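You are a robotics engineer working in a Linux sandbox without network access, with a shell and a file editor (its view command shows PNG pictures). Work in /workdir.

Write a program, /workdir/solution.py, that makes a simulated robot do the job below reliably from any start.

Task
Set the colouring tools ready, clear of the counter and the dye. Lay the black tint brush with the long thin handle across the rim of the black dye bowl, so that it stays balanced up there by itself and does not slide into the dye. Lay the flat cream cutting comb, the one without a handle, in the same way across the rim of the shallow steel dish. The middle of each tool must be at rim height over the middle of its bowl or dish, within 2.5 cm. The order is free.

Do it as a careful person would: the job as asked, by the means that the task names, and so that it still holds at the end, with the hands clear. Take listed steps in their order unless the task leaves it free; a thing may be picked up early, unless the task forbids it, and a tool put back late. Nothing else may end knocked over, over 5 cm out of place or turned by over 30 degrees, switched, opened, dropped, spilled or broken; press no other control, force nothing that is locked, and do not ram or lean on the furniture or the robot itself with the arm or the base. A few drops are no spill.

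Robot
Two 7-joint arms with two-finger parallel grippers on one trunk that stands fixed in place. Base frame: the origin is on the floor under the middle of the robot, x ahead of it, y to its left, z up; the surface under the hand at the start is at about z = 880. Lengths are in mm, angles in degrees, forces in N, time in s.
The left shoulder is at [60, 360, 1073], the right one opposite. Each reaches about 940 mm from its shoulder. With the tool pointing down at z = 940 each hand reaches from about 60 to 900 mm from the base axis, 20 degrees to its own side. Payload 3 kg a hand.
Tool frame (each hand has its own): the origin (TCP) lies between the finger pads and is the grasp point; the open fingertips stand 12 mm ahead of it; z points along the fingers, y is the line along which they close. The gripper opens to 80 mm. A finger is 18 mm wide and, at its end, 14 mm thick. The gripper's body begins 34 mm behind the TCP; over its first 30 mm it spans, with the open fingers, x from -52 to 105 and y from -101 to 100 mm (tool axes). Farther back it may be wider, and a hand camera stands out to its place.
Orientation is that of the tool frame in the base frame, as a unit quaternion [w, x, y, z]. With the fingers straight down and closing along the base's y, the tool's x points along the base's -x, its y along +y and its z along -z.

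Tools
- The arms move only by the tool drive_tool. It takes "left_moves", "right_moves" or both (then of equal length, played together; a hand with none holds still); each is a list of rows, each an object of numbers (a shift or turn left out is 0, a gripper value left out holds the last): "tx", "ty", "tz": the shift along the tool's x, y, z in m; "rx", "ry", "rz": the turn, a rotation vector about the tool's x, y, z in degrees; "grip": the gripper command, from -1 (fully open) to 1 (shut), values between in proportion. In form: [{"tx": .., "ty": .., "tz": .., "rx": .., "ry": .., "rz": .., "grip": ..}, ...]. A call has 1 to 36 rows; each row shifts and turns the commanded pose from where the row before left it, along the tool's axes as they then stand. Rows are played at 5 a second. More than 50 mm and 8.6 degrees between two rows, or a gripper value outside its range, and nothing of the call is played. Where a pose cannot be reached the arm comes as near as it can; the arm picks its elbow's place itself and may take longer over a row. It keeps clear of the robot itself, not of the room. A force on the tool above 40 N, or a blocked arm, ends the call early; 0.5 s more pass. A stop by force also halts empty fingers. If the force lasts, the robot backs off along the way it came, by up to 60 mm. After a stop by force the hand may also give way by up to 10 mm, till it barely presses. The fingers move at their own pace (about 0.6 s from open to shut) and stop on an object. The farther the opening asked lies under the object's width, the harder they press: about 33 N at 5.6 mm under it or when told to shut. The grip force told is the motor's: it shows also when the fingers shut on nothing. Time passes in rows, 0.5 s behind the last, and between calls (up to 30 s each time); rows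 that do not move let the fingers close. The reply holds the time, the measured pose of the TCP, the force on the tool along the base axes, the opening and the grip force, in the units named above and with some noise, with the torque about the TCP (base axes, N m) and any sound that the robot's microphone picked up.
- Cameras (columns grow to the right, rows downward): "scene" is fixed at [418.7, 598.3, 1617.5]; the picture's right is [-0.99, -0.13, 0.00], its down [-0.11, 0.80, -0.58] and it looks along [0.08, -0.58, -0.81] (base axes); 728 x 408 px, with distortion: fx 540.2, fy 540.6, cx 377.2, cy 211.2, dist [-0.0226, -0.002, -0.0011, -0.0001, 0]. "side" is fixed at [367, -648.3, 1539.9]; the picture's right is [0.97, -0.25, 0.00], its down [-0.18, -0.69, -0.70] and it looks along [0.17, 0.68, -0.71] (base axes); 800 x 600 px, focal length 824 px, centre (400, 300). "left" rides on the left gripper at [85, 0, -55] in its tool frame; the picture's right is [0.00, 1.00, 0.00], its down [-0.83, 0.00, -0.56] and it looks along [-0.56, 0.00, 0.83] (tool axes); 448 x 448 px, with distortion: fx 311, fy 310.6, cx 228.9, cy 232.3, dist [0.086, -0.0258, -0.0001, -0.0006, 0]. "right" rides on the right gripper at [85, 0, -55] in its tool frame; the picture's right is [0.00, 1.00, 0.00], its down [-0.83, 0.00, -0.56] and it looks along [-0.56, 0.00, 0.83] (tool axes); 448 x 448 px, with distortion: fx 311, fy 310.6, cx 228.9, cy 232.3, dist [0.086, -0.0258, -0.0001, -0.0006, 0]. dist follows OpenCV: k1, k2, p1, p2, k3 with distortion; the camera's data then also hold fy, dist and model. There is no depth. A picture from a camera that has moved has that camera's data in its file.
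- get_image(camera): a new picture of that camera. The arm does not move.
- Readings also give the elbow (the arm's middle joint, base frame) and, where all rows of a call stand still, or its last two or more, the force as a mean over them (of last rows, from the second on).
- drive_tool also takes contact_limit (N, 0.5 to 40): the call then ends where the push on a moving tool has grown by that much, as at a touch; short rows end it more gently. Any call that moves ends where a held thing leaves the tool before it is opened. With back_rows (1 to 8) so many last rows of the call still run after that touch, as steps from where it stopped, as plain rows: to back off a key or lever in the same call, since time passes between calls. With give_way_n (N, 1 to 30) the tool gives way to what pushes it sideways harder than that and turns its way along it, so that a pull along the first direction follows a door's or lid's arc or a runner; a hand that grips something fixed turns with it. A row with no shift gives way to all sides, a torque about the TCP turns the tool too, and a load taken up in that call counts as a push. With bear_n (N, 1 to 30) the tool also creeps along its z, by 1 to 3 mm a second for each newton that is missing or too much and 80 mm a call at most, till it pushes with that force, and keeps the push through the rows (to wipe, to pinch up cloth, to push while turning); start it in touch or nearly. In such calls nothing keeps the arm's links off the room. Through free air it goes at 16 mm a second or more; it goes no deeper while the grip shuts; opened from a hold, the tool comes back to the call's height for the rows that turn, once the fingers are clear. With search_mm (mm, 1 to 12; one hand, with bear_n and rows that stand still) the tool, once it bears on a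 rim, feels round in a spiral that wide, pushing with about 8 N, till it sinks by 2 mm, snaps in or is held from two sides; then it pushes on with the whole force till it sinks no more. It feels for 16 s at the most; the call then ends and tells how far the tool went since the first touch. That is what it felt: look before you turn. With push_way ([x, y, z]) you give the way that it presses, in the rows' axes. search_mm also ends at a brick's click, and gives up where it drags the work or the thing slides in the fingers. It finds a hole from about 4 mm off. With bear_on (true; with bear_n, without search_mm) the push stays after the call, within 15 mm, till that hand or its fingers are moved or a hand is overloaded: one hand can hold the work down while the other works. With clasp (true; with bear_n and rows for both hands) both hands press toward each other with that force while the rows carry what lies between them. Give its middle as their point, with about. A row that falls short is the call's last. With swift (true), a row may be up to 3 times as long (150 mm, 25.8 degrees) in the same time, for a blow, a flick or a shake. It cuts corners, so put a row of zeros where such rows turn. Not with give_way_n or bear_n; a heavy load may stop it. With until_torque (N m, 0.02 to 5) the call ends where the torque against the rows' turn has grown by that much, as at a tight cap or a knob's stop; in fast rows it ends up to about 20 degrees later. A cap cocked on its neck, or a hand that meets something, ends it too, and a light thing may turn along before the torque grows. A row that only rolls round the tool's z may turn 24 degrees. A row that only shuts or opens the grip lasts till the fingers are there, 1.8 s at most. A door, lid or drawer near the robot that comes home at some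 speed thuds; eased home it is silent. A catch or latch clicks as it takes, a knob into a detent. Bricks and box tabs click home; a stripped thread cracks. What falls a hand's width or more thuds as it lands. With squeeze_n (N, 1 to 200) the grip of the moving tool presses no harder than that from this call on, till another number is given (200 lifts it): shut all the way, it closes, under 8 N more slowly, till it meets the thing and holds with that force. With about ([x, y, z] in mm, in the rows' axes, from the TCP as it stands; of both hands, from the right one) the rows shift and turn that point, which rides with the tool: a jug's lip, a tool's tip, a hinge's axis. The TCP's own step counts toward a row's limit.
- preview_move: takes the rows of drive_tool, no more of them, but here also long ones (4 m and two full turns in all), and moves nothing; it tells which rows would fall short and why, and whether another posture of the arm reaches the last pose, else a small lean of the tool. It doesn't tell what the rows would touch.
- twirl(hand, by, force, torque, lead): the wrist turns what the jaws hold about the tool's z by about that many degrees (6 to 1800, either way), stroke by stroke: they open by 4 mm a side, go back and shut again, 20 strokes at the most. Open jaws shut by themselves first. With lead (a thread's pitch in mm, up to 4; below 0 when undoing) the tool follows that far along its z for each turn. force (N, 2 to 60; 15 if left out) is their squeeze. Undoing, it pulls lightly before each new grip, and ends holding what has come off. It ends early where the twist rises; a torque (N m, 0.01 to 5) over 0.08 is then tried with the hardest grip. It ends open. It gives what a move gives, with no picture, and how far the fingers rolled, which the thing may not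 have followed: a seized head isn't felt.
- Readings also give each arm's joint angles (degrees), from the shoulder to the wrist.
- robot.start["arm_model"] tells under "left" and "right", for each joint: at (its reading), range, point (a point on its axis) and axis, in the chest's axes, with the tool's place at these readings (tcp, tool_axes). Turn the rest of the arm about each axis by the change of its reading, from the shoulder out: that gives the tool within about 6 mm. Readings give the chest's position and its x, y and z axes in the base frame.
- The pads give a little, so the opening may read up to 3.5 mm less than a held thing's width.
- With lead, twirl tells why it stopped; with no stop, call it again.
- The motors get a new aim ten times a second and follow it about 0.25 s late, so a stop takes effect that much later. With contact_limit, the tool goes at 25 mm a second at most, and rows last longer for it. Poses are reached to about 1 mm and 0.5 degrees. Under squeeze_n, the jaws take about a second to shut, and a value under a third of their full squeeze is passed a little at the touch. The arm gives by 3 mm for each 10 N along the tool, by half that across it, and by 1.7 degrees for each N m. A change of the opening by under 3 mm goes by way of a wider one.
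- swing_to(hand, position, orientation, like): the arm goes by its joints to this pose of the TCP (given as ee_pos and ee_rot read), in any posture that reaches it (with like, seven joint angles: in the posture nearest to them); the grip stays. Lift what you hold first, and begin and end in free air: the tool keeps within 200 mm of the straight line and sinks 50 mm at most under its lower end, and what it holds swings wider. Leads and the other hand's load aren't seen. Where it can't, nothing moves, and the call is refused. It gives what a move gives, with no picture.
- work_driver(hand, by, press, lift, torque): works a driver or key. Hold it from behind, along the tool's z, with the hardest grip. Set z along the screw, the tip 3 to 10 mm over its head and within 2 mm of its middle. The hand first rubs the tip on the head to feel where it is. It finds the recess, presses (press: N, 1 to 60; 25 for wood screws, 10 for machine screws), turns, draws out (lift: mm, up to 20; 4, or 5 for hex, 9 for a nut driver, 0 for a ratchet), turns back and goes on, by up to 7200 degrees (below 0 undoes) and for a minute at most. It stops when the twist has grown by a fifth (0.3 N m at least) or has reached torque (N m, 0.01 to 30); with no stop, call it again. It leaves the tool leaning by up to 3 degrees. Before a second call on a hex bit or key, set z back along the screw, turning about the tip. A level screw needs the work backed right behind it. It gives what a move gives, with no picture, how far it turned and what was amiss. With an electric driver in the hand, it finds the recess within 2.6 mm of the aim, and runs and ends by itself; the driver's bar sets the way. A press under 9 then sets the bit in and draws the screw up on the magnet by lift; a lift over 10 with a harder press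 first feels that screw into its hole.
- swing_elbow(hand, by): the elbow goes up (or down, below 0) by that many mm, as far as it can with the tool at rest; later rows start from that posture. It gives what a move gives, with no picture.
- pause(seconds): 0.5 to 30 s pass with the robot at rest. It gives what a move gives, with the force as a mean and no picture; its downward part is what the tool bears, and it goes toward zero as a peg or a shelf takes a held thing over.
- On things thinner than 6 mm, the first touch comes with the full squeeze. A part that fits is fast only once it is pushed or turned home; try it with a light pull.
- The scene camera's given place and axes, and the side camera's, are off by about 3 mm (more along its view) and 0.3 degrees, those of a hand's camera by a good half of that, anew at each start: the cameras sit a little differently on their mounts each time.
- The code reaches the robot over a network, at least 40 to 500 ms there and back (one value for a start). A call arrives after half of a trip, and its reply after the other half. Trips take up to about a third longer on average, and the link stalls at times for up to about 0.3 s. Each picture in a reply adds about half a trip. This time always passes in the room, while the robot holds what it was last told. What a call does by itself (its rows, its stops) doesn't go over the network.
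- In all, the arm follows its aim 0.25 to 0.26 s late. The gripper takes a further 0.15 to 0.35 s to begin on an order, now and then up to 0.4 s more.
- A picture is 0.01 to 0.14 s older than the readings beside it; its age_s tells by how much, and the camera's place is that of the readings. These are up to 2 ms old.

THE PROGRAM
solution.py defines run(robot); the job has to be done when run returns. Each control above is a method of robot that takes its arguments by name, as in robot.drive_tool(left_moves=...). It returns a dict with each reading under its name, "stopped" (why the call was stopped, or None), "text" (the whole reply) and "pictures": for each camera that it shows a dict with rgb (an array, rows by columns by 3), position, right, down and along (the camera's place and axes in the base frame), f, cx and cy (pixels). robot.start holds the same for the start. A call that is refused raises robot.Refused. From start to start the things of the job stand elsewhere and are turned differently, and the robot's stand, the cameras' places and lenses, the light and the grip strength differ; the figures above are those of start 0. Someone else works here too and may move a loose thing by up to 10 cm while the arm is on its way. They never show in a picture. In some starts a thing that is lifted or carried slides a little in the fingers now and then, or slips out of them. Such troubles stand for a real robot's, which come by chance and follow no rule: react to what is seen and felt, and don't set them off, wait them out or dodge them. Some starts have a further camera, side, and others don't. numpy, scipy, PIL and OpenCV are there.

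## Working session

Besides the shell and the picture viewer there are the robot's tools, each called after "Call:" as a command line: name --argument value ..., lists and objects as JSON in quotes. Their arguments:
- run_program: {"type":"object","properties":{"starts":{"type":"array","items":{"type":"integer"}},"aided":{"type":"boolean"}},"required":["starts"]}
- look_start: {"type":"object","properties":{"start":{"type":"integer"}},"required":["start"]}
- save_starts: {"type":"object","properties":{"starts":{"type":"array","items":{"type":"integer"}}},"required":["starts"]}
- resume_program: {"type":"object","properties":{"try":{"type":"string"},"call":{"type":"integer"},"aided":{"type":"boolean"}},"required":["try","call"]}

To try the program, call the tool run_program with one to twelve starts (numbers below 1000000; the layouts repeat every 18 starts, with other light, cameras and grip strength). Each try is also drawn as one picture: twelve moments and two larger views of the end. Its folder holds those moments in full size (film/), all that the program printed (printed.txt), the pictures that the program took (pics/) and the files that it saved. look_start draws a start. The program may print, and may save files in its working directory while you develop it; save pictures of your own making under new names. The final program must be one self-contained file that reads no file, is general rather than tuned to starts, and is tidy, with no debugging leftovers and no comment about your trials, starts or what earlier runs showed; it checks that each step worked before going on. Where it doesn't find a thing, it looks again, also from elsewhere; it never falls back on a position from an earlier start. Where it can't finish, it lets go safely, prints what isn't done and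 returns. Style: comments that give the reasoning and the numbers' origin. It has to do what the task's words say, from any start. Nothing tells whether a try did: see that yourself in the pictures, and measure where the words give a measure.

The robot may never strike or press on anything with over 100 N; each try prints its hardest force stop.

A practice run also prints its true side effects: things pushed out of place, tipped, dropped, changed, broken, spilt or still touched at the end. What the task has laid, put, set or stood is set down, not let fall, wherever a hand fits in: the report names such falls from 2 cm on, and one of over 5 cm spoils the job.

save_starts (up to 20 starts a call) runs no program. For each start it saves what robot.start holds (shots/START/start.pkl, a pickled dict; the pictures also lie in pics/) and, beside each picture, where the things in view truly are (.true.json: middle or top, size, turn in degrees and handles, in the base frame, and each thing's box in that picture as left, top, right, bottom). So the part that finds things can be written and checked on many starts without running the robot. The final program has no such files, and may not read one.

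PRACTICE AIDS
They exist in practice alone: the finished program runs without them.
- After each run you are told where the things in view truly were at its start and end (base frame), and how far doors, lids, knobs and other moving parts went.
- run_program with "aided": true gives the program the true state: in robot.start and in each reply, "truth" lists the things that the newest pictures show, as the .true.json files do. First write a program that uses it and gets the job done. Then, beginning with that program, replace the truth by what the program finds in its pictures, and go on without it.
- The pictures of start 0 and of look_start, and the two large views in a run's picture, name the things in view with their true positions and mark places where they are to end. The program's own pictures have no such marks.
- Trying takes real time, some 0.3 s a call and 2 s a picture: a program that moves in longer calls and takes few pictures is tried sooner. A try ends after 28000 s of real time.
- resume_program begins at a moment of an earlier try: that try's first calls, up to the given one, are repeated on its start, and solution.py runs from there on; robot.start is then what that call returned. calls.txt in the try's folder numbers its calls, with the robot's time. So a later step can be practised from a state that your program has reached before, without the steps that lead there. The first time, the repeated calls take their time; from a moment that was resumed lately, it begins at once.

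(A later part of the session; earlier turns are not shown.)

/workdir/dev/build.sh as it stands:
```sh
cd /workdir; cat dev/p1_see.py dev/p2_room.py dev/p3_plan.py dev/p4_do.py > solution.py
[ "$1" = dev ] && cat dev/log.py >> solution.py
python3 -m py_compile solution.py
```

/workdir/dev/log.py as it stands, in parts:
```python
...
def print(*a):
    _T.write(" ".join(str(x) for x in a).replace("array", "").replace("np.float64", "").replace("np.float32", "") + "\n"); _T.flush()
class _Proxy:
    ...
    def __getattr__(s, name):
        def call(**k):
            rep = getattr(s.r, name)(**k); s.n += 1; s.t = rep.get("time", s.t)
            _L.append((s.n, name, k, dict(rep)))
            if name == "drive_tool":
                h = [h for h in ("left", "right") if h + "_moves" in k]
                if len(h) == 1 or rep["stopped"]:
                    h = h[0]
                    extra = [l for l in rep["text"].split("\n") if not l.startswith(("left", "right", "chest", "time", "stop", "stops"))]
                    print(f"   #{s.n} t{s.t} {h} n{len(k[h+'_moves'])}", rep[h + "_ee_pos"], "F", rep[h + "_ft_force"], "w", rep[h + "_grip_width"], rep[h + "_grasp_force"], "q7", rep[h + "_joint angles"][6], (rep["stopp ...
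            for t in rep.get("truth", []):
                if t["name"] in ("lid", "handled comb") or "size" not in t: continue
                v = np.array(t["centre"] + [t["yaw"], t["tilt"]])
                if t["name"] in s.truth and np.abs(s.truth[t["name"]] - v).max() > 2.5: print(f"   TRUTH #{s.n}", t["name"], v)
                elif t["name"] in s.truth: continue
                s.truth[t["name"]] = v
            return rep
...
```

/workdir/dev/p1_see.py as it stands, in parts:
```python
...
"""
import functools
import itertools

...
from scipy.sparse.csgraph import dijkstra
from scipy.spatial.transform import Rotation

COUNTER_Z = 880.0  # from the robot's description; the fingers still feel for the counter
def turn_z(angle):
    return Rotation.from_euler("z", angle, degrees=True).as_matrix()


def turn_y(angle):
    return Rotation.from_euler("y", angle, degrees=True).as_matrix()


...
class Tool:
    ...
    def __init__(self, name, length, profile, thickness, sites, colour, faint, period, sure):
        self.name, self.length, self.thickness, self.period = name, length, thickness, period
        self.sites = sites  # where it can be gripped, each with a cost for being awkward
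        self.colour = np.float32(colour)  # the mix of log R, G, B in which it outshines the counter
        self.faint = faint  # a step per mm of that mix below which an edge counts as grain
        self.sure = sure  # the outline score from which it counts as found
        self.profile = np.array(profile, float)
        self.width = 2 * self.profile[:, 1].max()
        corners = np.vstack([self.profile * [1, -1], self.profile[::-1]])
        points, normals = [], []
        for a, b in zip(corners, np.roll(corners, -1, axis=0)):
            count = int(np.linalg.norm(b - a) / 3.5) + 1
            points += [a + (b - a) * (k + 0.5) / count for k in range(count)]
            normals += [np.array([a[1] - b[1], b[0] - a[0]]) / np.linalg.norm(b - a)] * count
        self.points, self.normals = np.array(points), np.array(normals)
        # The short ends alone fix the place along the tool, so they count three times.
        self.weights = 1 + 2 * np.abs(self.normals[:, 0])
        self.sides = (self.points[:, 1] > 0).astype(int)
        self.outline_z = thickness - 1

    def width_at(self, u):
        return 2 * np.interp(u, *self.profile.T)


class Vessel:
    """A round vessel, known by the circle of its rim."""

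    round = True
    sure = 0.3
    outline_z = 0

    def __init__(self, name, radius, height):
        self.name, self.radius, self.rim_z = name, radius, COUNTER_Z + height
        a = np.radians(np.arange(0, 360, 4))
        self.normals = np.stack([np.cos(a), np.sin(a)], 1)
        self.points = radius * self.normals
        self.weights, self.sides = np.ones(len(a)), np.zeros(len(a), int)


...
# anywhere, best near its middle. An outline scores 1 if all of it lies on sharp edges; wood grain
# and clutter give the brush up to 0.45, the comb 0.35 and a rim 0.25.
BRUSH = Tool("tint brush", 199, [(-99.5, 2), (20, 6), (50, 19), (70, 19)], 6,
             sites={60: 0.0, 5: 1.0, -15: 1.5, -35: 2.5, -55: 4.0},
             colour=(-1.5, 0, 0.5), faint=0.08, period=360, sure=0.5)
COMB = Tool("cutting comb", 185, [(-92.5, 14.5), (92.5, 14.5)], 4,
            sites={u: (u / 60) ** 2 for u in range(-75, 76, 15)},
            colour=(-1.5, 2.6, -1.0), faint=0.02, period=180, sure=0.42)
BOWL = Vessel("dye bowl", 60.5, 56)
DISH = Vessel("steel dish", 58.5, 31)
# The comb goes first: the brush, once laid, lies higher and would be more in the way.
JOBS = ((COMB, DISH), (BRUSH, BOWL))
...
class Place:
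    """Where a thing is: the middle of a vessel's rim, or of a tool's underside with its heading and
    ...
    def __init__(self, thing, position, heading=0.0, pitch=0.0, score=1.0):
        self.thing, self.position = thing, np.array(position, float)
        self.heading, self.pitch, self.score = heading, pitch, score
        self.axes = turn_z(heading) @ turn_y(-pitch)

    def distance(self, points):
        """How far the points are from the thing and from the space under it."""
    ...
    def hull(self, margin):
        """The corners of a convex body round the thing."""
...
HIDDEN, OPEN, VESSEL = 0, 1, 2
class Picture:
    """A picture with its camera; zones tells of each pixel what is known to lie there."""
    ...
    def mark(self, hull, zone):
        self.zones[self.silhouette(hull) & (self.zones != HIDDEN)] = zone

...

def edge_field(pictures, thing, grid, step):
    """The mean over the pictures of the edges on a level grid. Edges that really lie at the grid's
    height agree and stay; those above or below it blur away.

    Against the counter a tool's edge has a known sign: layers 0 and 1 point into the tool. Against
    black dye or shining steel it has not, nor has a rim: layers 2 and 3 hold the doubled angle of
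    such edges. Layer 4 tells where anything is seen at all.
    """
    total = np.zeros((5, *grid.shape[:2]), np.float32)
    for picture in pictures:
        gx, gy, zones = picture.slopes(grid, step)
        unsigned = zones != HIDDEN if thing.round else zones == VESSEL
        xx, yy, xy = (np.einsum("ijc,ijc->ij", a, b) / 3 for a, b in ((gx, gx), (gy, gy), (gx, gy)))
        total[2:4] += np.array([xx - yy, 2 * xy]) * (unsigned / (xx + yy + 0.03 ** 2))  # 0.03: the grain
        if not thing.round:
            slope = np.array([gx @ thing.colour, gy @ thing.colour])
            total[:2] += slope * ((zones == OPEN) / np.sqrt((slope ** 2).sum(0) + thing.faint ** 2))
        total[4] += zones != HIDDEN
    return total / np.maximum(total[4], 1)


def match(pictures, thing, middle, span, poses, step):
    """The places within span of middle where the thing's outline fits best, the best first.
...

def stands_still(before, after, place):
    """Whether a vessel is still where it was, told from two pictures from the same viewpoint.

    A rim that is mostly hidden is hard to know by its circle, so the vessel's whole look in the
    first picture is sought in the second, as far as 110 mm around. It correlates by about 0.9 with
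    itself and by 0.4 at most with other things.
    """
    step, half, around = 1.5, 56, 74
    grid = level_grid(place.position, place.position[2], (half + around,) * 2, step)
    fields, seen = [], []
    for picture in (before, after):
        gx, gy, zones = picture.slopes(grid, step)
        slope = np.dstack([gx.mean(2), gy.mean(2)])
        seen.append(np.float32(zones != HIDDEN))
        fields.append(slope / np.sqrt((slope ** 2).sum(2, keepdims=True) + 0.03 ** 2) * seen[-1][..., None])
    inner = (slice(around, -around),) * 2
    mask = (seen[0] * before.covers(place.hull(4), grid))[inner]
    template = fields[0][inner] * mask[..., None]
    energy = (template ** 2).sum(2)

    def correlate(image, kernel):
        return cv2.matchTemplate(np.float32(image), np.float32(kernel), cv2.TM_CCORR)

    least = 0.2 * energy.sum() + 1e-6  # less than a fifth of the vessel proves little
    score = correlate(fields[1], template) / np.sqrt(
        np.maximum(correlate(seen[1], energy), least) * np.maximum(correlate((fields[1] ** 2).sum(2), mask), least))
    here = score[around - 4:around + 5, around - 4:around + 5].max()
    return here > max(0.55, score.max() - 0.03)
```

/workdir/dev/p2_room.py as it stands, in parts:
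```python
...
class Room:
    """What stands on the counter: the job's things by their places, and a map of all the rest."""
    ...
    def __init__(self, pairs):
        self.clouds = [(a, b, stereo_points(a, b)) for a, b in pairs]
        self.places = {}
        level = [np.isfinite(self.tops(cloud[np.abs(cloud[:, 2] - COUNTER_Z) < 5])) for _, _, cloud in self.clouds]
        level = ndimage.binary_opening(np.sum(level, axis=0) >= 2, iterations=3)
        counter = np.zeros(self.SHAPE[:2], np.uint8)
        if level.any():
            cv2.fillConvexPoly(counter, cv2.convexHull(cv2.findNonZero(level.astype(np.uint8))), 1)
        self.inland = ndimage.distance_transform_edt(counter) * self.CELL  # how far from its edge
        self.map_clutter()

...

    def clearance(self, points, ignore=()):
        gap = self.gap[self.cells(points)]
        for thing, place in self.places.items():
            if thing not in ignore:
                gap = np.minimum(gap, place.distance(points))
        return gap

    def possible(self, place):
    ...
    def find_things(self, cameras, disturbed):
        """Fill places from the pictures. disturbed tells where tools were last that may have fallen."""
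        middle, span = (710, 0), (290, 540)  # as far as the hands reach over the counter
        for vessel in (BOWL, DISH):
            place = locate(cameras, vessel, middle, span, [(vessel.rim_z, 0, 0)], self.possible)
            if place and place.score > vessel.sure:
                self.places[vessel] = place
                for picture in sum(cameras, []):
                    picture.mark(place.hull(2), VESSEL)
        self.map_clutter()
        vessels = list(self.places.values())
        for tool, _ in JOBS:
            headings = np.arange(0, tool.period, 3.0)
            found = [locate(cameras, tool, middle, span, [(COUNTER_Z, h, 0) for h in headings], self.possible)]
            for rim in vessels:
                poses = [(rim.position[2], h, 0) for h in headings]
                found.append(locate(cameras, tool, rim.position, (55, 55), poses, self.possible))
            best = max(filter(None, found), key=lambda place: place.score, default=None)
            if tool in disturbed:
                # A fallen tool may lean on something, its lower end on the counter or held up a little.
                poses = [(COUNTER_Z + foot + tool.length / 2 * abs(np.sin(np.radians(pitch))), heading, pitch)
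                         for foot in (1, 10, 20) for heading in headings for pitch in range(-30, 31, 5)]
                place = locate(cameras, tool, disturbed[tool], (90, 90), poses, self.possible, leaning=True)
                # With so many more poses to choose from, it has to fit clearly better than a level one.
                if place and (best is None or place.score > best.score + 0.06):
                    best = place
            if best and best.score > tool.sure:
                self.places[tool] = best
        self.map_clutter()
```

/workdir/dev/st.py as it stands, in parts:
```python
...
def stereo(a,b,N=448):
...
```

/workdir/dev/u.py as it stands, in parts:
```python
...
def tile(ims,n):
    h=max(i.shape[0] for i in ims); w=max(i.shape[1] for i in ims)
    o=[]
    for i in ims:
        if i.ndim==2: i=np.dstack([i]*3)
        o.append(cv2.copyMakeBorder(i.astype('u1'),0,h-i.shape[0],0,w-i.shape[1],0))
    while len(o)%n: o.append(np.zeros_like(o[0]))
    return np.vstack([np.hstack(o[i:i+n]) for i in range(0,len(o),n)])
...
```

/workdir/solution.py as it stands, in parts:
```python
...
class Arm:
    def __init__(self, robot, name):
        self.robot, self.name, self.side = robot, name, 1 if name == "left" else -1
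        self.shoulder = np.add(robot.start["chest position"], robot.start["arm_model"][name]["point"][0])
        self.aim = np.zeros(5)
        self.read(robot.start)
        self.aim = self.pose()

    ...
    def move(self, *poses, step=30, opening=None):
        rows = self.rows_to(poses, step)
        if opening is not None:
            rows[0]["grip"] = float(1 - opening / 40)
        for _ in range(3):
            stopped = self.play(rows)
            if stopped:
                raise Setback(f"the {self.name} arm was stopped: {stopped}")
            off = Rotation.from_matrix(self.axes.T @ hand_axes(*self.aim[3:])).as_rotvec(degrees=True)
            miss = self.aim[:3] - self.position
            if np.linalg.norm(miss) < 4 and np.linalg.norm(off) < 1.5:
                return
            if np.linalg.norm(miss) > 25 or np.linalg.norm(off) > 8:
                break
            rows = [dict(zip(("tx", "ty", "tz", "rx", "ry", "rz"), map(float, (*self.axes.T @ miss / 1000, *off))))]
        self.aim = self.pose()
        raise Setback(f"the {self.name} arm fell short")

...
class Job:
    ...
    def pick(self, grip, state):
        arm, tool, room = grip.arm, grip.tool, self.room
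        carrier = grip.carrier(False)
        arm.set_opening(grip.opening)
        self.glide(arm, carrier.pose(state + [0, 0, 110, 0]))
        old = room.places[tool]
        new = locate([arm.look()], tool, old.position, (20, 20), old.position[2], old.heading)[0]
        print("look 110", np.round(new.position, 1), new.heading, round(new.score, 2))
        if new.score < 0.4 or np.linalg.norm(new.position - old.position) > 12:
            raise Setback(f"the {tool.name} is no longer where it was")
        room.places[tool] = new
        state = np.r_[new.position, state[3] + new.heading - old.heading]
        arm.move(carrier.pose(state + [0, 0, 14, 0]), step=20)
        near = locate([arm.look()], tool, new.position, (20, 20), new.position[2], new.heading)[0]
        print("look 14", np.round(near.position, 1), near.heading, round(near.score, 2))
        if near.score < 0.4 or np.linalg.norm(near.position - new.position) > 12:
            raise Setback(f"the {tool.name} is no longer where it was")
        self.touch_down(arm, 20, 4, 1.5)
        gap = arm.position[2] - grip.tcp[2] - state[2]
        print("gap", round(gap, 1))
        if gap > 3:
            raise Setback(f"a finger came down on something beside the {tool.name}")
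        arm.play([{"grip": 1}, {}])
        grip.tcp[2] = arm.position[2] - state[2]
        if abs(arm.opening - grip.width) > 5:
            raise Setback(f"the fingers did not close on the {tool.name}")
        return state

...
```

```bash
cd /workdir && cp dev/p3_plan.py dev/old/p3_plan_v1.py && cp dev/p4_do.py dev/old/p4_do_v1.py && cat > dev/p3_plan.py <<'EOF'


# -------------------------------------------------------------------------------------- planning

SURVEY_Z = COUNTER_Z + 330  # above the bottles and cans, and low enough to see the comb's edges sharply
HOVER = 65  # the empty hand comes and goes this far above a tool, which clears the higher rim
LIFT = 18  # a tool is carried this far above its rest: room for it to droop by 7 degrees, yet a short fall
CAMERA = np.array([85, 0, -55])  # in the tool frame; it looks 34 degrees forward of the fingers


def hand_axes(yaw, tilt):
    """Fingers down, closing along y, at yaw 0; a tilt above 0 raises the camera's side."""
    return turn_z(yaw) @ np.diag([-1.0, 1.0, -1.0]) @ turn_y(tilt)


def box_points(x, y, z, spacing=17):
    """Points on a box's faces, but for the one at its least z."""
    ticks = [np.linspace(low, high, int(np.ceil((high - low) / spacing)) + 1) for low, high in (x, y, z)]
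    grid = np.stack(np.meshgrid(*ticks, indexing="ij"), -1)
    inner = np.zeros(grid.shape[:3], bool)
    inner[1:-1, 1:-1, :-1] = True
    return grid[~inner]


def hand_parts(opening):
    """The hand as convex parts in the tool frame, from its description and measured in pictures of it."""
    tip, root = opening / 2 + 15, opening / 2 + 27
    fingers = [box_points((-10, 10), (-tip, tip), (11, 12)), box_points((-11, 11), (-root, root), (-20, -19))]
    body = [box_points((-19, 19), (-102, 102), (-108, -34), 25), box_points((-19, 19), (-102, 102), (-35, -34), 13),
            box_points((-32, 32), (-45, 45), (-50, -49))]
    flange = [(46 * np.cos(a), 46 * np.sin(a), z) for a in np.radians(range(0, 360, 30)) for z in (-110, -200, -285)]
    socket = box_points((-52, -32), (-17, 17), (-82, -46))
    camera = box_points((73, 107), (-14, 14), (-85, -52))
    buttons = box_points((-75, -30), (30, 75), (-150, -113), 25)
    return [np.vstack(fingers), np.vstack(body), np.array(flange), socket, camera, buttons]


class Carrier:
    """A hand and its load as one rigid body that moves level. A state is the (x, y, z, yaw) of its
    origin: the TCP, or else the middle of the underside of the tool that it holds or goes for."""

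    def __init__(self, arm, tilt, opening, tcp=(0, 0, 0), load=()):
        self.arm, self.tilt, self.tcp = arm, tilt, np.array(tcp, float)
        self.axes = hand_axes(0, tilt)
        self.points = np.vstack([self.tcp + np.vstack(hand_parts(opening)) @ self.axes.T, *load])

    @staticmethod
    def carried(states, points):
        states, (x, y, z) = np.asarray(states, np.float32), np.asarray(points, np.float32).T
        c, s = np.cos(np.radians(states[:, 3:])), np.sin(np.radians(states[:, 3:]))
        return np.stack([c * x - s * y, s * x + c * y, 0 * c + z], -1) + states[:, None, :3]

    def pose(self, state):
        """The hand's (x, y, z, yaw, tilt) in a state."""
        return np.r_[state[:3] + turn_z(state[3]) @ self.tcp, state[3], self.tilt]

    def skeleton(self, states):
        """The TCP, the wrist and points from there to the shoulder. By the arm's model the wrist lies
        207 mm behind the TCP and 88 mm off the tool's axis, on the shoulder's side."""
        tcp, back = np.moveaxis(self.carried(states, [self.tcp, self.tcp - 207 * self.axes[:, 2]]), 1, 0)
        axis, out = (tcp - back) / 207, back - self.arm.shoulder
        out = out - axis * np.sum(out * axis, 1, keepdims=True)
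        wrist = back - 88 * out / np.linalg.norm(out, axis=1, keepdims=True)
        return np.concatenate([tcp[:, None], np.linspace(wrist, self.arm.shoulder, 8, axis=1)], 1)

    def strain(self, states):
        """A cost for nearing the arm's limits. The wrist gets 720 mm from the shoulder at most, and the
        last joint lets the hand's yaw go from 209 degrees inward to 119 outward of the arm's bearing."""
        reach = self.skeleton(states)[:, 1] - self.arm.shoulder
        stretch = np.linalg.norm(reach, axis=1)
        roll = self.arm.side * (states[:, 3] - np.degrees(np.arctan2(reach[:, 1], reach[:, 0])))
        spare = np.minimum(roll + 209, 119 - roll)
        cost = (np.maximum(stretch - 670, 0) / 25) ** 2 + (np.maximum(25 - spare, 0) / 15) ** 2
        return np.where((stretch < 708) & (stretch > 300) & (spare > 6), cost, np.inf)

    def cost(self, room, states):
        """The strain, and a cost for coming within 35 mm of anything; 5 mm is the error of the map."""
        cost = self.strain(states)
        reached = np.flatnonzero(np.isfinite(cost))
        for first in range(0, len(reached), 1000):
            chunk = reached[first:first + 1000]
            forearm = room.gap[room.cells(self.skeleton(states[chunk])[:, 1:4])].min(1) - 85  # its radius, amply
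            gap = np.minimum(room.clearance(self.carried(states[chunk], self.points)).min(1), forearm)
            cost[chunk] += np.where(gap > 5, (np.maximum(35 - gap, 0) / 12) ** 2, np.inf)
        return cost


class Grip:
    """A way to hold a tool by its edges: where along it, which way round, and how the hand leans to it.

    The fingertips end level with the tool's underside, so that they stay above the counter and the
    rim. A propped tool's height is less sure, so there they reach 6 mm deeper.
    """

    def __init__(self, arm, place, site, flip, tilt):
        tool, lean = place.thing, np.radians(tilt)
        self.arm, self.tool, self.flip, self.key = arm, tool, flip, (arm, tool, site, flip)
        self.width, self.depth = tool.width_at(site), 6 * place.propped
        self.opening = self.width + 24  # 12 mm a side is over twice the error of a tool's place
        # The fingertips are 12 mm ahead of the TCP, and their corners 9 mm to either side.
        tcp = turn_z(flip) @ [site, 0, -self.depth] + [12 * np.sin(lean), 0, 12 * np.cos(lean) + 9 * abs(np.sin(lean))]
        slope = -place.pitch if flip else place.pitch
        self.empty = Carrier(arm, tilt - slope, self.opening, turn_y(-slope) @ tcp)
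        self.loaded = Carrier(arm, tilt, self.opening, tcp, [tool.footprint])

    def best_state(self, room, carrier, spots, yaw):
        """The cost and the state at the best of the spots, each (x, y, z, heading, cost) of the tool."""
        states = np.vstack([np.c_[spots[:, :3], (spots[:, 3] + self.flip) % 360 - turn] for turn in (0, 360)])
        costs = np.tile(spots[:, 4], 2) + np.abs(states[:, 3] - yaw) / 200 + carrier.strain(states + [0, 0, HOVER, 0])
        reached = np.isfinite(costs)
        costs[reached] += carrier.cost(room, states[reached])
        return costs.min(), states[costs.argmin()]


def spots_across(rim):
    """A tool may lie across a rim at any heading. 10 mm off the middle is a last resort."""
    shifts = [(0, 0, 0)] + [(*(10 * normal), 8) for normal in rim.thing.normals[::15]]
    x, y, z = rim.position
    return np.array([(x + dx, y + dy, z, heading, cost) for dx, dy, cost in shifts for heading in range(0, 360, 5)])


def spots_aside(room, tool, rim):
    """Spots well inside the counter, the better the more room they leave and the nearer the rim is."""
    cells = np.argwhere(room.inland[::6, ::6] > 30) * 6
    states = np.array([(*(room.CORNER[:2] + room.CELL * cell), COUNTER_Z, heading)
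                       for cell in cells for heading in range(0, 360, 30)])
    points = Carrier.carried(states, tool.footprint)
    gap, inland = room.clearance(points).min(1), room.inland[room.cells(points[..., :2])].min(1)
    cost = (np.maximum(80 - gap, 0) / 30) ** 2 + (np.maximum(60 - inland, 0) / 20) ** 2
    cost += np.linalg.norm(states[:, :3] - rim.position, axis=1) / 200
    spots = np.c_[states, np.where((gap > 10) & (inland > 20), cost, np.inf)]
    return spots[np.argsort(spots[:, 4])[:600]]


def plan_path(room, carrier, start, goal, over_counter=False):
    """Close states from start to goal, all at the goal's height and clear of everything, or None.
    A load had better stay over the counter, in case it slips."""
    start = np.r_[start[:2], goal[2], start[3]]

    def costs(states):
        outside = np.maximum(60 - room.inland[room.cells(states[:, :2])], 0)
        return carrier.cost(room, states) + over_counter * (outside / 15) ** 2

    def length(step):
        return np.linalg.norm(step * [1, 1, 1, 1.5], axis=-1)  # a degree moves a tool's end by about 1.5 mm

    def leg(a, b, spacing):
        return np.linspace(a, b, int(length(b - a) / spacing) + 2)[1:]

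    def leg_cost(a, b):
        return (length(b - a) + 1e-6) * (1 + costs(leg(a, b, 8)).mean())

    if leg_cost(start, goal) <= (length(goal - start) + 1) * (1.2 + costs(np.array([start, goal])).max()) < np.inf:
        return np.vstack([start, leg(start, goal, 18)])
    # Else the cheapest way on a lattice of x, y and yaw that holds both ends and some room around them.
    ticks = []
    for k, step, around in ((0, 20, 160), (1, 20, 100), (3, 15, 45)):
        (low, high), beyond = sorted((start[k], goal[k])), np.arange(step, around + 1, step)
        ticks.append(np.unique(np.r_[low - beyond, np.linspace(low, high, int((high - low) / step) + 2), high + beyond]))
    x, y, yaw = np.meshgrid(*ticks, indexing="ij")
    states = np.stack([x, y, np.full_like(x, goal[2]), yaw], -1).reshape(-1, 4)
    first, last = (np.argmin(length(states - end)) for end in (start, goal))
    cost = costs(states)
    cost[first] = min(cost[first], 10)  # the hand is there already, however tight it is
    index = np.arange(len(states)).reshape(x.shape)
    neighbours = np.lib.stride_tricks.sliding_window_view(np.pad(index, 1, constant_values=-1), (3, 3, 3))
    a, b = np.repeat(index, 27), neighbours.ravel()
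    keep = (b > a) & np.isfinite(cost[a] + cost[b])
    a, b = a[keep], b[keep]
    weights = length(states[a] - states[b]) * (1 + (cost[a] + cost[b]) / 2) + 1e-6
    graph = sparse.csr_matrix((weights, (a, b)), (len(states),) * 2)
    total, onward = dijkstra(graph, directed=False, indices=last, return_predecessors=True)
    if np.isinf(total[first]):
        return None
    nodes = [first]
    while nodes[-1] != last:
        nodes.append(onward[nodes[-1]])
    # Cut the lattice's corners wherever that costs no more.
    path = [start]
    while len(nodes) > 1:
        cuts = (k for k in range(len(nodes) - 1, 1, -1)
                if leg_cost(states[nodes[0]], states[nodes[k]]) <= 1.03 * (total[nodes[0]] - total[nodes[k]]))
        nodes = nodes[next(cuts, 1):]
        path.extend(leg(path[-1], states[nodes[0]], 18))
    return np.array(path)


def plan_transfer(room, arms, place, spots, failures):
    """The best (grip, pick, way, lay) that takes a tool from its place to one of the spots, or None."""
    tool, here = place.thing, np.array([[*place.position, place.heading, 0]])
    picks, plans = [], []
    for arm, site, flip, tilt in itertools.product(arms, tool.sites, (0, 180), range(-20, 21, 10)):
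        grip = Grip(arm, place, site, flip, tilt)
        if abs(grip.empty.tilt) <= 25:
            cost, pick = grip.best_state(room, grip.empty, here, 0)
            # One failure may be chance; a grip that has failed twice gives way to others.
            picks.append((cost + tool.sites[site] + (tilt / 14) ** 2 + 0.8 * failures[grip.key] ** 2, grip, pick))
    for cost, grip, pick in sorted(picks, key=lambda option: option[0]):
        if cost >= min([plan[0] for plan in plans], default=np.inf):
            break
        lay_cost, lay = grip.best_state(room, grip.loaded, spots, pick[3])
        if cost + lay_cost < min([plan[0] for plan in plans], default=np.inf):
            highest = pick[2] + tool.length / 2 * abs(place.axes[2, 0])
            way = plan_path(room, grip.loaded, pick, np.r_[lay[:2], max(highest, lay[2]) + LIFT, lay[3]], True)
            if way is not None:
                plans.append((cost + lay_cost, grip, pick, way, lay))
    return plans[-1][1:] if plans else None


def plan_viewpoint(room, watcher, rim, worker, way):
    """A pose from which the idle hand sees much of a rim past the working hand at the end of its way,
    and keeps 250 mm from that arm all along it."""
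    busy = cKDTree(worker.skeleton(way)[..., :2].reshape(-1, 2))
    hand = cKDTree(worker.carried(way[-1:], worker.points)[0])
    circle = rim.position + np.pad(rim.thing.points[::3], ((0, 0), (0, 1)))
    options = []
    for back, out in itertools.product(range(0, 401, 50), range(120, 541, 60)):
        state = np.array([rim.position[0] - back, rim.position[1] + watcher.side * out, SURVEY_Z,
                          -watcher.side * np.degrees(np.arctan2(out, back))])
        slant = np.arctan2(np.hypot(back, out) + CAMERA[0], SURVEY_Z - CAMERA[2] - rim.position[2])
        viewer = Carrier(watcher, 36 - np.degrees(slant), watcher.opening)
        camera = viewer.carried([state], [viewer.axes @ CAMERA])[0, 0]
        rays = np.linspace(circle, camera, 25)
        seen = np.mean((hand.query(rays)[0].min(0) > 15) & (room.gap[room.cells(rays)].min(0) > 0))
        crowding = max(250 - busy.query(viewer.skeleton([state])[0, :, :2])[0].min(), 0) / 10
        cost = np.linalg.norm(camera - rim.position) / 100 / (seen + 0.05) + crowding + viewer.cost(room, state[None])[0]
        options.append((cost, viewer.pose(state)))
    return min(options, key=lambda option: option[0])[1]
EOF
cat > dev/p4_do.py <<'EOF'


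# ---------------------------------------------------------------------------------------- moving


class Setback(Exception):
    """A step did not work; the job goes on from a fresh survey."""


def row(shift, turn):
    return dict(zip(("tx", "ty", "tz", "rx", "ry", "rz"), map(float, (*shift / 1000, *turn))))


def turn_between(a, b):
    return Rotation.from_matrix(a.T @ b).as_rotvec(degrees=True)


class Arm:
    """A pose is (x, y, z, yaw, tilt). Rows add to the commanded pose, so that is kept, as aim."""

    def __init__(self, robot, name):
        self.robot, self.name, self.side = robot, name, 1 if name == "left" else -1
        self.shoulder = np.add(robot.start["chest position"], robot.start["arm_model"][name]["point"][0])
        self.rest = np.array([480, 400 * self.side, SURVEY_Z, 0, 0])  # out of the other hand's way and view
        self.aim = self.rest
        self.read(robot.start)
        self.aim = self.pose()

    def read(self, reply):
        w, x, y, z = reply[self.name + "_ee_rot"]
        self.axes = Rotation.from_quat([x, y, z, w]).as_matrix()
        self.position = np.array(reply[self.name + "_ee_pos"], float)
        self.opening = reply[self.name + "_grip_width"]
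        # The motor's force shows on nothing too; the thinnest grip reads 3.5 mm or more.
        self.holding = reply[self.name + "_grasp_force"] > 5 and self.opening > 2

    def pose(self):
        yaw = np.degrees(np.arctan2(-self.axes[0, 1], self.axes[1, 1]))
        yaw += 360 * np.round((self.aim[3] - yaw) / 360)
        return np.r_[self.position, yaw, np.degrees(np.arcsin(self.axes[2, 0]))]

    def at_height(self, z):
        return np.r_[self.aim[:2], z, self.aim[3:]]

    def rows_to(self, poses, step):
        """Rows through the poses, each of at most step mm and 6 degrees."""
        rows = []
        for pose in poses:
            change = pose - self.aim
            count = int(max(np.linalg.norm(change[:3]) / step, np.linalg.norm(change[3:]) / 6)) + 1
            for _ in range(count):
                axes, self.aim = hand_axes(*self.aim[3:]), self.aim + change / count
                rows.append(row(axes.T @ change[:3] / count, turn_between(axes, hand_axes(*self.aim[3:]))))
        return rows

    def play(self, rows, **options):
        """Play the rows; returns why they were stopped, or None."""
        for first in range(0, len(rows), 36):
            try:
                reply = self.robot.drive_tool(**{self.name + "_moves": rows[first:first + 36]}, **options)
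            except self.robot.Refused as refusal:
                self.aim = self.pose()
                raise Setback(f"the {self.name} arm refused: {refusal}") from refusal
            self.read(reply)
            if reply["stopped"]:
                self.aim = self.pose()
                return reply["stopped"]
        return None

    def move(self, *poses, step=30):
        """Go through the poses, and see that the last is reached."""
        rows = self.rows_to(poses, step)
        for _ in range(3):
            stopped = self.play(rows)
            if stopped:
                raise Setback(f"the {self.name} arm was stopped: {stopped}")
            shift, turn = self.aim[:3] - self.position, turn_between(self.axes, hand_axes(*self.aim[3:]))
            # Poses are reached to 1 mm and 0.5 degrees; a few times that is drift, and more is a limit.
            miss = max(np.linalg.norm(shift), np.linalg.norm(turn) / 0.5)
            if miss < 3.5:
                return
            if miss > 16:
                break
            rows = [row(self.axes.T @ shift, turn)]
        self.aim = self.pose()
        raise Setback(f"the {self.name} arm fell short")

    def feel_down(self, z):
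        """Go down to z unless something is touched first; returns the height of that touch, or None.

        The last stretch is made at 3 mm/s and ends at 1.5 N, just above the noise, since little more
        would tip a vessel by its rim. The hand ends 0.6 mm higher, where its fingers move freely.
        """
        touch = None
        for height, step, limit in ((z + LIFT + 4, 4, 3), (z, 0.6, 1.5)):
            if self.aim[2] > height and self.play(self.rows_to([self.at_height(height)], step), contact_limit=limit):
                z = touch = self.position[2]
                break
        for _ in range(4):
            error = z + 0.6 - self.position[2]
            if abs(error) < 0.35:
                break
            self.play(self.rows_to([self.at_height(self.aim[2] + error)], 5))
        return touch

    def set_opening(self, opening):
        self.play([{"grip": float(1 - opening / 40)}, {}])

    def look(self):
        data = self.robot.get_image(camera=self.name)["pictures"][self.name]
        return Picture(data, (self.position, self.axes, self.opening))

    def sweep(self, x):
        """Pictures across this hand's half of the counter, 70 mm apart: a fifth of their height, good for stereo."""
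        pictures = []
        for y in range(380, 29, -70):
            self.move(np.array([x, self.side * y, SURVEY_Z, 0, 5]))
            pictures.append(self.look())
        self.move(self.rest)
        return pictures


# --------------------------------------------------------------------------------------- the job

TOLERANCE = 17  # the 25 mm asked, less what the cameras may be off
TRIES = 6  # for each tool; a mishap takes one or two


class Job:
    def __init__(self, robot):
        self.arms = [Arm(robot, "left"), Arm(robot, "right")]
        self.room = None
        self.last_at = {}  # where each tool was last seen or held
        self.fallen = set()  # the tools that have left the hand unasked and not been picked up since
        self.failures = collections.Counter()

    def run(self):
        tries = dict.fromkeys(JOBS, TRIES)
        undone = list(JOBS)
        while True:
            try:
                self.survey()
                undone, seen = [job for job in JOBS if not self.done(*job)], True
            except Setback as setback:
                print(f"The survey failed: {setback}.")
                seen = False
            job = next((job for job in undone if tries[job]), None)
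            if job is None:
                break
            tries[job] -= 1
            try:
                if seen:
                    self.transfer(*job)
            except Setback as setback:
                print(f"The {job[0].name} is not laid yet: {setback}.")
        for tool, vessel in undone:
            print(f"Not done: the {tool.name} is not seen to lie across the middle of the {vessel.name}.")

    def done(self, tool, vessel):
        place, rim = self.room.places.get(tool), self.room.places.get(vessel)
        return place and rim and not place.propped and np.linalg.norm(place.position - rim.position) < TOLERANCE

    def survey(self):
        for arm in self.arms:
            self.park(arm)
        cameras = [arm.sweep(550) for arm in self.arms]
        room = Room([pair for pictures in cameras for pair in zip(pictures, pictures[1:])])
        room.find_things(cameras, {})
        if self.fallen or len(room.places) < 2 * len(JOBS):
            # Look from farther out and farther back as well, and for tools that do not lie level.
            cameras = [pictures + arm.sweep(630) + arm.sweep(460) for arm, pictures in zip(self.arms, cameras)]
            doubtful = [tool for tool in self.last_at if tool in self.fallen or tool not in room.places]
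            room.find_things(cameras, {tool: self.last_at[tool] for tool in doubtful})
        self.last_at.update({tool: place.position for tool, place in room.places.items() if not tool.round})
        self.room = room

    def glide(self, arm, goal):
        """Bring the empty hand to a pose by a way that would be clear even at the lower end's height."""
        start = arm.aim
        carrier = Carrier(arm, max(start[4], goal[4], key=abs), arm.opening)
        path = plan_path(self.room, carrier, start[:4], np.r_[goal[:2], min(start[2], goal[2]), goal[3]])
        if path is None:
            raise Setback(f"there is no clear way for the {arm.name} hand")
        poses = np.linspace(start, goal, max(len(path), 2))
        poses[:, [0, 1, 3]] = path[:, [0, 1, 3]]
        arm.move(*poses[1:])

    def park(self, arm):
        if self.room:
            with contextlib.suppress(Setback):
                self.glide(arm, arm.rest)
        # With no map or no way through it, go straight up as far as the arm will, and then across.
        if arm.aim[2] < SURVEY_Z - 5:
            arm.play(arm.rows_to([arm.at_height(SURVEY_Z)], 15))
            arm.aim = arm.pose()
        arm.move(arm.rest)
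        if arm.opening < 75:
            arm.set_opening(80)

    def transfer(self, tool, vessel):
        """Lay the tool across the vessel. If it is propped up, or no one grip serves at both ends of
        the way, lay it flat on a free part of the counter instead, for the next try."""
        room = self.room
        for thing in (tool, vessel):
            if thing not in room.places:
                raise Setback(f"the {thing.name} is not to be seen")
        place, rim = room.places.pop(tool), room.places[vessel]
        direct = not place.propped and plan_transfer(room, self.arms, place, spots_across(rim), self.failures)
        plan = direct or plan_transfer(room, self.arms, place, spots_aside(room, tool, rim), self.failures)
        if not plan:
            raise Setback("there is no clear grip on it")
        grip, pick, way, lay = plan
        watch = direct and self.post_watcher(grip, place, rim, np.vstack([way, lay]))
        try:
            self.pick(grip, place, pick, way[0])
            if not self.carry(grip, way, lay) or (watch and not watch()):
                self.put_aside(grip, rim)
        except Setback:
            self.failures[grip.key] += 1
            if grip.arm.holding:  # set it down on whatever is below, rather than drop it
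                grip.arm.feel_down(COUNTER_Z + grip.loaded.tcp[2] - 3)
            raise
        finally:
            self.let_go(grip)

    def post_watcher(self, grip, place, rim, way):
        """Let the idle hand watch the vessel, which the working hand hides from its own camera and
        which someone may move. Returns a function that tells whether it is still in place."""
        arm, watcher = grip.arm, next(other for other in self.arms if other is not grip.arm)
        self.glide(watcher, plan_viewpoint(self.room, watcher, rim, grip.loaded, way))
        before = watcher.look()
        before.mark(place.hull(3), HIDDEN)
        if not still_fits(before, rim):
            raise Setback(f"the {rim.thing.name} has been moved")

        def watch():
            after = watcher.look()
            after.mark(self.held(grip).hull(6), HIDDEN)
            for part in hand_parts(arm.opening):
                after.mark(arm.position + part @ arm.axes.T, HIDDEN)
            return stands_still(before, after, rim)

        return watch

    @staticmethod
    def held(grip):
        """The place of a tool that is held level."""
        yaw = grip.arm.aim[3]
        return Place(grip.tool, grip.arm.position - turn_z(yaw) @ grip.loaded.tcp, yaw - grip.flip)

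    def pick(self, grip, place, state, lifted):
        arm, pose = grip.arm, grip.empty.pose(state)
        arm.set_opening(grip.opening)
        self.glide(arm, pose + [0, 0, HOVER, 0, 0])
        # Beside a tool on the counter the fingers feel for the counter; on a rim there may be nothing to feel.
        touch = arm.feel_down(pose[2] - 3 * (state[2] == COUNTER_Z))
        if touch and touch > pose[2] + grip.depth + 2.5:
            raise Setback("a finger came down on something")
        arm.set_opening(0)
        # The pads give by up to 3.5 mm.
        if not arm.holding or abs(arm.opening - grip.width) > 5 + grip.depth:
            raise Setback("the fingers did not close on it")
        if not place.propped:
            # The fingers would not notice if it had been moved along its own length.
            picture = arm.look()
            self.room.mark_vessels([picture])
            if not still_fits(picture, place):
                raise Setback("it has been moved")
        self.fallen.add(grip.tool)  # until it is let go on purpose
        arm.move(grip.empty.pose(lifted), step=8)

    def carry(self, grip, way, goal):
        """Take the tool along the way and lower it at the goal; returns whether it was felt to rest."""
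        arm = grip.arm
        try:
            arm.move(*map(grip.loaded.pose, way))
            touch = arm.feel_down(grip.loaded.pose(goal)[2] - 3)
        finally:
            self.last_at[grip.tool] = self.held(grip).position
        if not arm.holding:
            raise Setback("it slipped from the fingers")
        return touch is not None

    def put_aside(self, grip, rim):
        """The vessel is not where it was. It may be up to 100 mm away, so lay the tool on the counter beyond that."""
        arm, room, vessel = grip.arm, self.room, rim.thing
        print(f"The {vessel.name} is no longer under the {grip.tool.name}, which is put aside.")
        room.places[vessel] = Place(Vessel(vessel.name, vessel.radius + 100, vessel.rim_z - COUNTER_Z, 0), rim.position)
        start = np.r_[self.held(grip).position[:2], vessel.rim_z + LIFT, arm.aim[3]]
        arm.move(grip.loaded.pose(start), step=8)
        cost, goal = grip.best_state(room, grip.loaded, spots_aside(room, grip.tool, rim), start[3])
        way = plan_path(room, grip.loaded, start, np.r_[goal[:2], start[2], goal[3]], True) if cost < np.inf else None
        if way is None:
            raise Setback("there is no free place for it")
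        self.carry(grip, way, goal)

    def let_go(self, grip):
        """Open just enough to clear the tool by 7 mm a side, and rise straight up from it."""
        arm = grip.arm
        if arm.holding:
            arm.set_opening(arm.opening + 15)
            self.fallen.discard(grip.tool)
        arm.move(arm.at_height(min(arm.aim[2] + HOVER, SURVEY_Z)), step=12)


def run(robot):
    Job(robot).run()
EOF
python3 - <<'EOF'
import re
p='/workdir/dev/p1_see.py'; s=open(p).read()
s=s.replace("import functools\n","import collections\nimport contextlib\nimport functools\n")
s=s.replace("from scipy.spatial.transform","from scipy.spatial import cKDTree\nfrom scipy.spatial.transform")
s=s.replace("""        self.outline_z = thickness - 1
""","""        self.outline_z = thickness - 1
        self.footprint = np.array([(u, v * self.width / 2, 0)
                                   for u in np.linspace(-length / 2, length / 2, 13) for v in (-1, 0, 1)])
""")
s=s.replace("""    sure = 0.3
    outline_z = 0

    def __init__(self, name, radius, height):
        self.name, self.radius, self.rim_z = name, radius, COUNTER_Z + height
""","""    outline_z = 0

    def __init__(self, name, radius, height, sure):
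        self.name, self.radius, self.rim_z, self.sure = name, radius, COUNTER_Z + height, sure
""")
s=s.replace("""# and clutter give the brush up to 0.45, the comb 0.35 and a rim 0.25.""","""# and clutter give up to 0.45 for the dark things and 0.35 for the light ones.""")
s=s.replace("period=360, sure=0.5)","period=360, sure=0.48)").replace("period=180, sure=0.42)","period=180, sure=0.45)")
s=s.replace('60.5, 56)','60.5, 56, sure=0.55)').replace('58.5, 31)','58.5, 31, sure=0.38)')
s=s.replace("""        self.axes = turn_z(heading) @ turn_y(-pitch)
""","""        self.axes = turn_z(heading) @ turn_y(-pitch)
        self.propped = False  # whether it lies otherwise than level on the counter or on a rim
""")
s=s.replace("""def stands_still(before""",'''def still_fits(picture, place):
    """Whether nothing within 100 mm, as far as a thing may be moved, fits its outline clearly better."""
    poses = [(place.position[2], place.heading, 0)]
    here, best = (match([picture], place.thing, place.position, (span, span), poses, 1.5)[0] for span in (8, 105))
    return here.score > best.score - 0.08


def stands_still(before''')
open(p,'w').write(s)
p='/workdir/dev/p2_room.py'; s=open(p).read()
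s=s.replace('''    def clearance(self, points, ignore=()):
        gap = self.gap[self.cells(points)]
        for thing, place in self.places.items():
            if thing not in ignore:
                gap = np.minimum(gap, place.distance(points))
        return gap
''','''    def clearance(self, points):
        """How far the points are from anything. Rims are known to the millimetre in height, so one
        that none of the points lies below is not in their way."""
        gap, lowest = self.gap[self.cells(points)], points[..., 2].min()
        for thing, place in self.places.items():
            if not thing.round or lowest < thing.rim_z - 1:
                gap = np.minimum(gap, place.distance(points))
        return gap

    def mark_vessels(self, pictures):
        for picture, (thing, place) in itertools.product(pictures, self.places.items()):
            if thing.round:
                picture.mark(place.hull(2), VESSEL)
''')
s=s.replace('''        for vessel in (BOWL, DISH):
''','''        self.places = {}
        for vessel in (BOWL, DISH):
''')
s=s.replace('''                for picture in sum(cameras, []):
                    picture.mark(place.hull(2), VESSEL)
''','''        self.mark_vessels(sum(cameras, []))
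''')
s=s.replace('''                    best = place
''','''                    best, place.propped = place, True
''')
open(p,'w').write(s)
EOF
sh dev/build.sh && wc solution.py
```

```text
  990  6663 51633 solution.py
```

```bash
cd /workdir && wc dev/p?_*.py solution.py && tail -20 dev/p4_do.py && awk 'length>120{print FILENAME": "FNR": "length}' dev/p?_*.py; python3 -m pyflakes solution.py 2>&1 | head
```

```text
   322   2330  16636 dev/p1_see.py
   133    939   7692 dev/p2_room.py
   228   1787  13202 dev/p3_plan.py
   307   1607  14103 dev/p4_do.py
   990   6663  51633 solution.py
  1980  13326 103266 total
        room.places[vessel] = Place(Vessel(vessel.name, vessel.radius + 100, vessel.rim_z - COUNTER_Z, 0), rim.position)
        start = np.r_[self.held(grip).position[:2], vessel.rim_z + LIFT, arm.aim[3]]
        arm.move(grip.loaded.pose(start), step=8)
        cost, goal = grip.best_state(room, grip.loaded, spots_aside(room, grip.tool, rim), start[3])
        way = plan_path(room, grip.loaded, start, np.r_[goal[:2], start[2], goal[3]], True) if cost < np.inf else None
        if way is None:
            raise Setback("there is no free place for it")
        self.carry(grip, way, goal)

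    def let_go(self, grip):
        """Open just enough to clear the tool by 7 mm a side, and rise straight up from it."""
        arm = grip.arm
        if arm.holding:
            arm.set_opening(arm.opening + 15)
            self.fallen.discard(grip.tool)
        arm.move(arm.at_height(min(arm.aim[2] + HOVER, SURVEY_Z)), step=12)


def run(robot):
    Job(robot).run()
dev/p3_plan.py: 159: 121
dev/p3_plan.py: 226: 121
python3.13: No module named pyflakes
```

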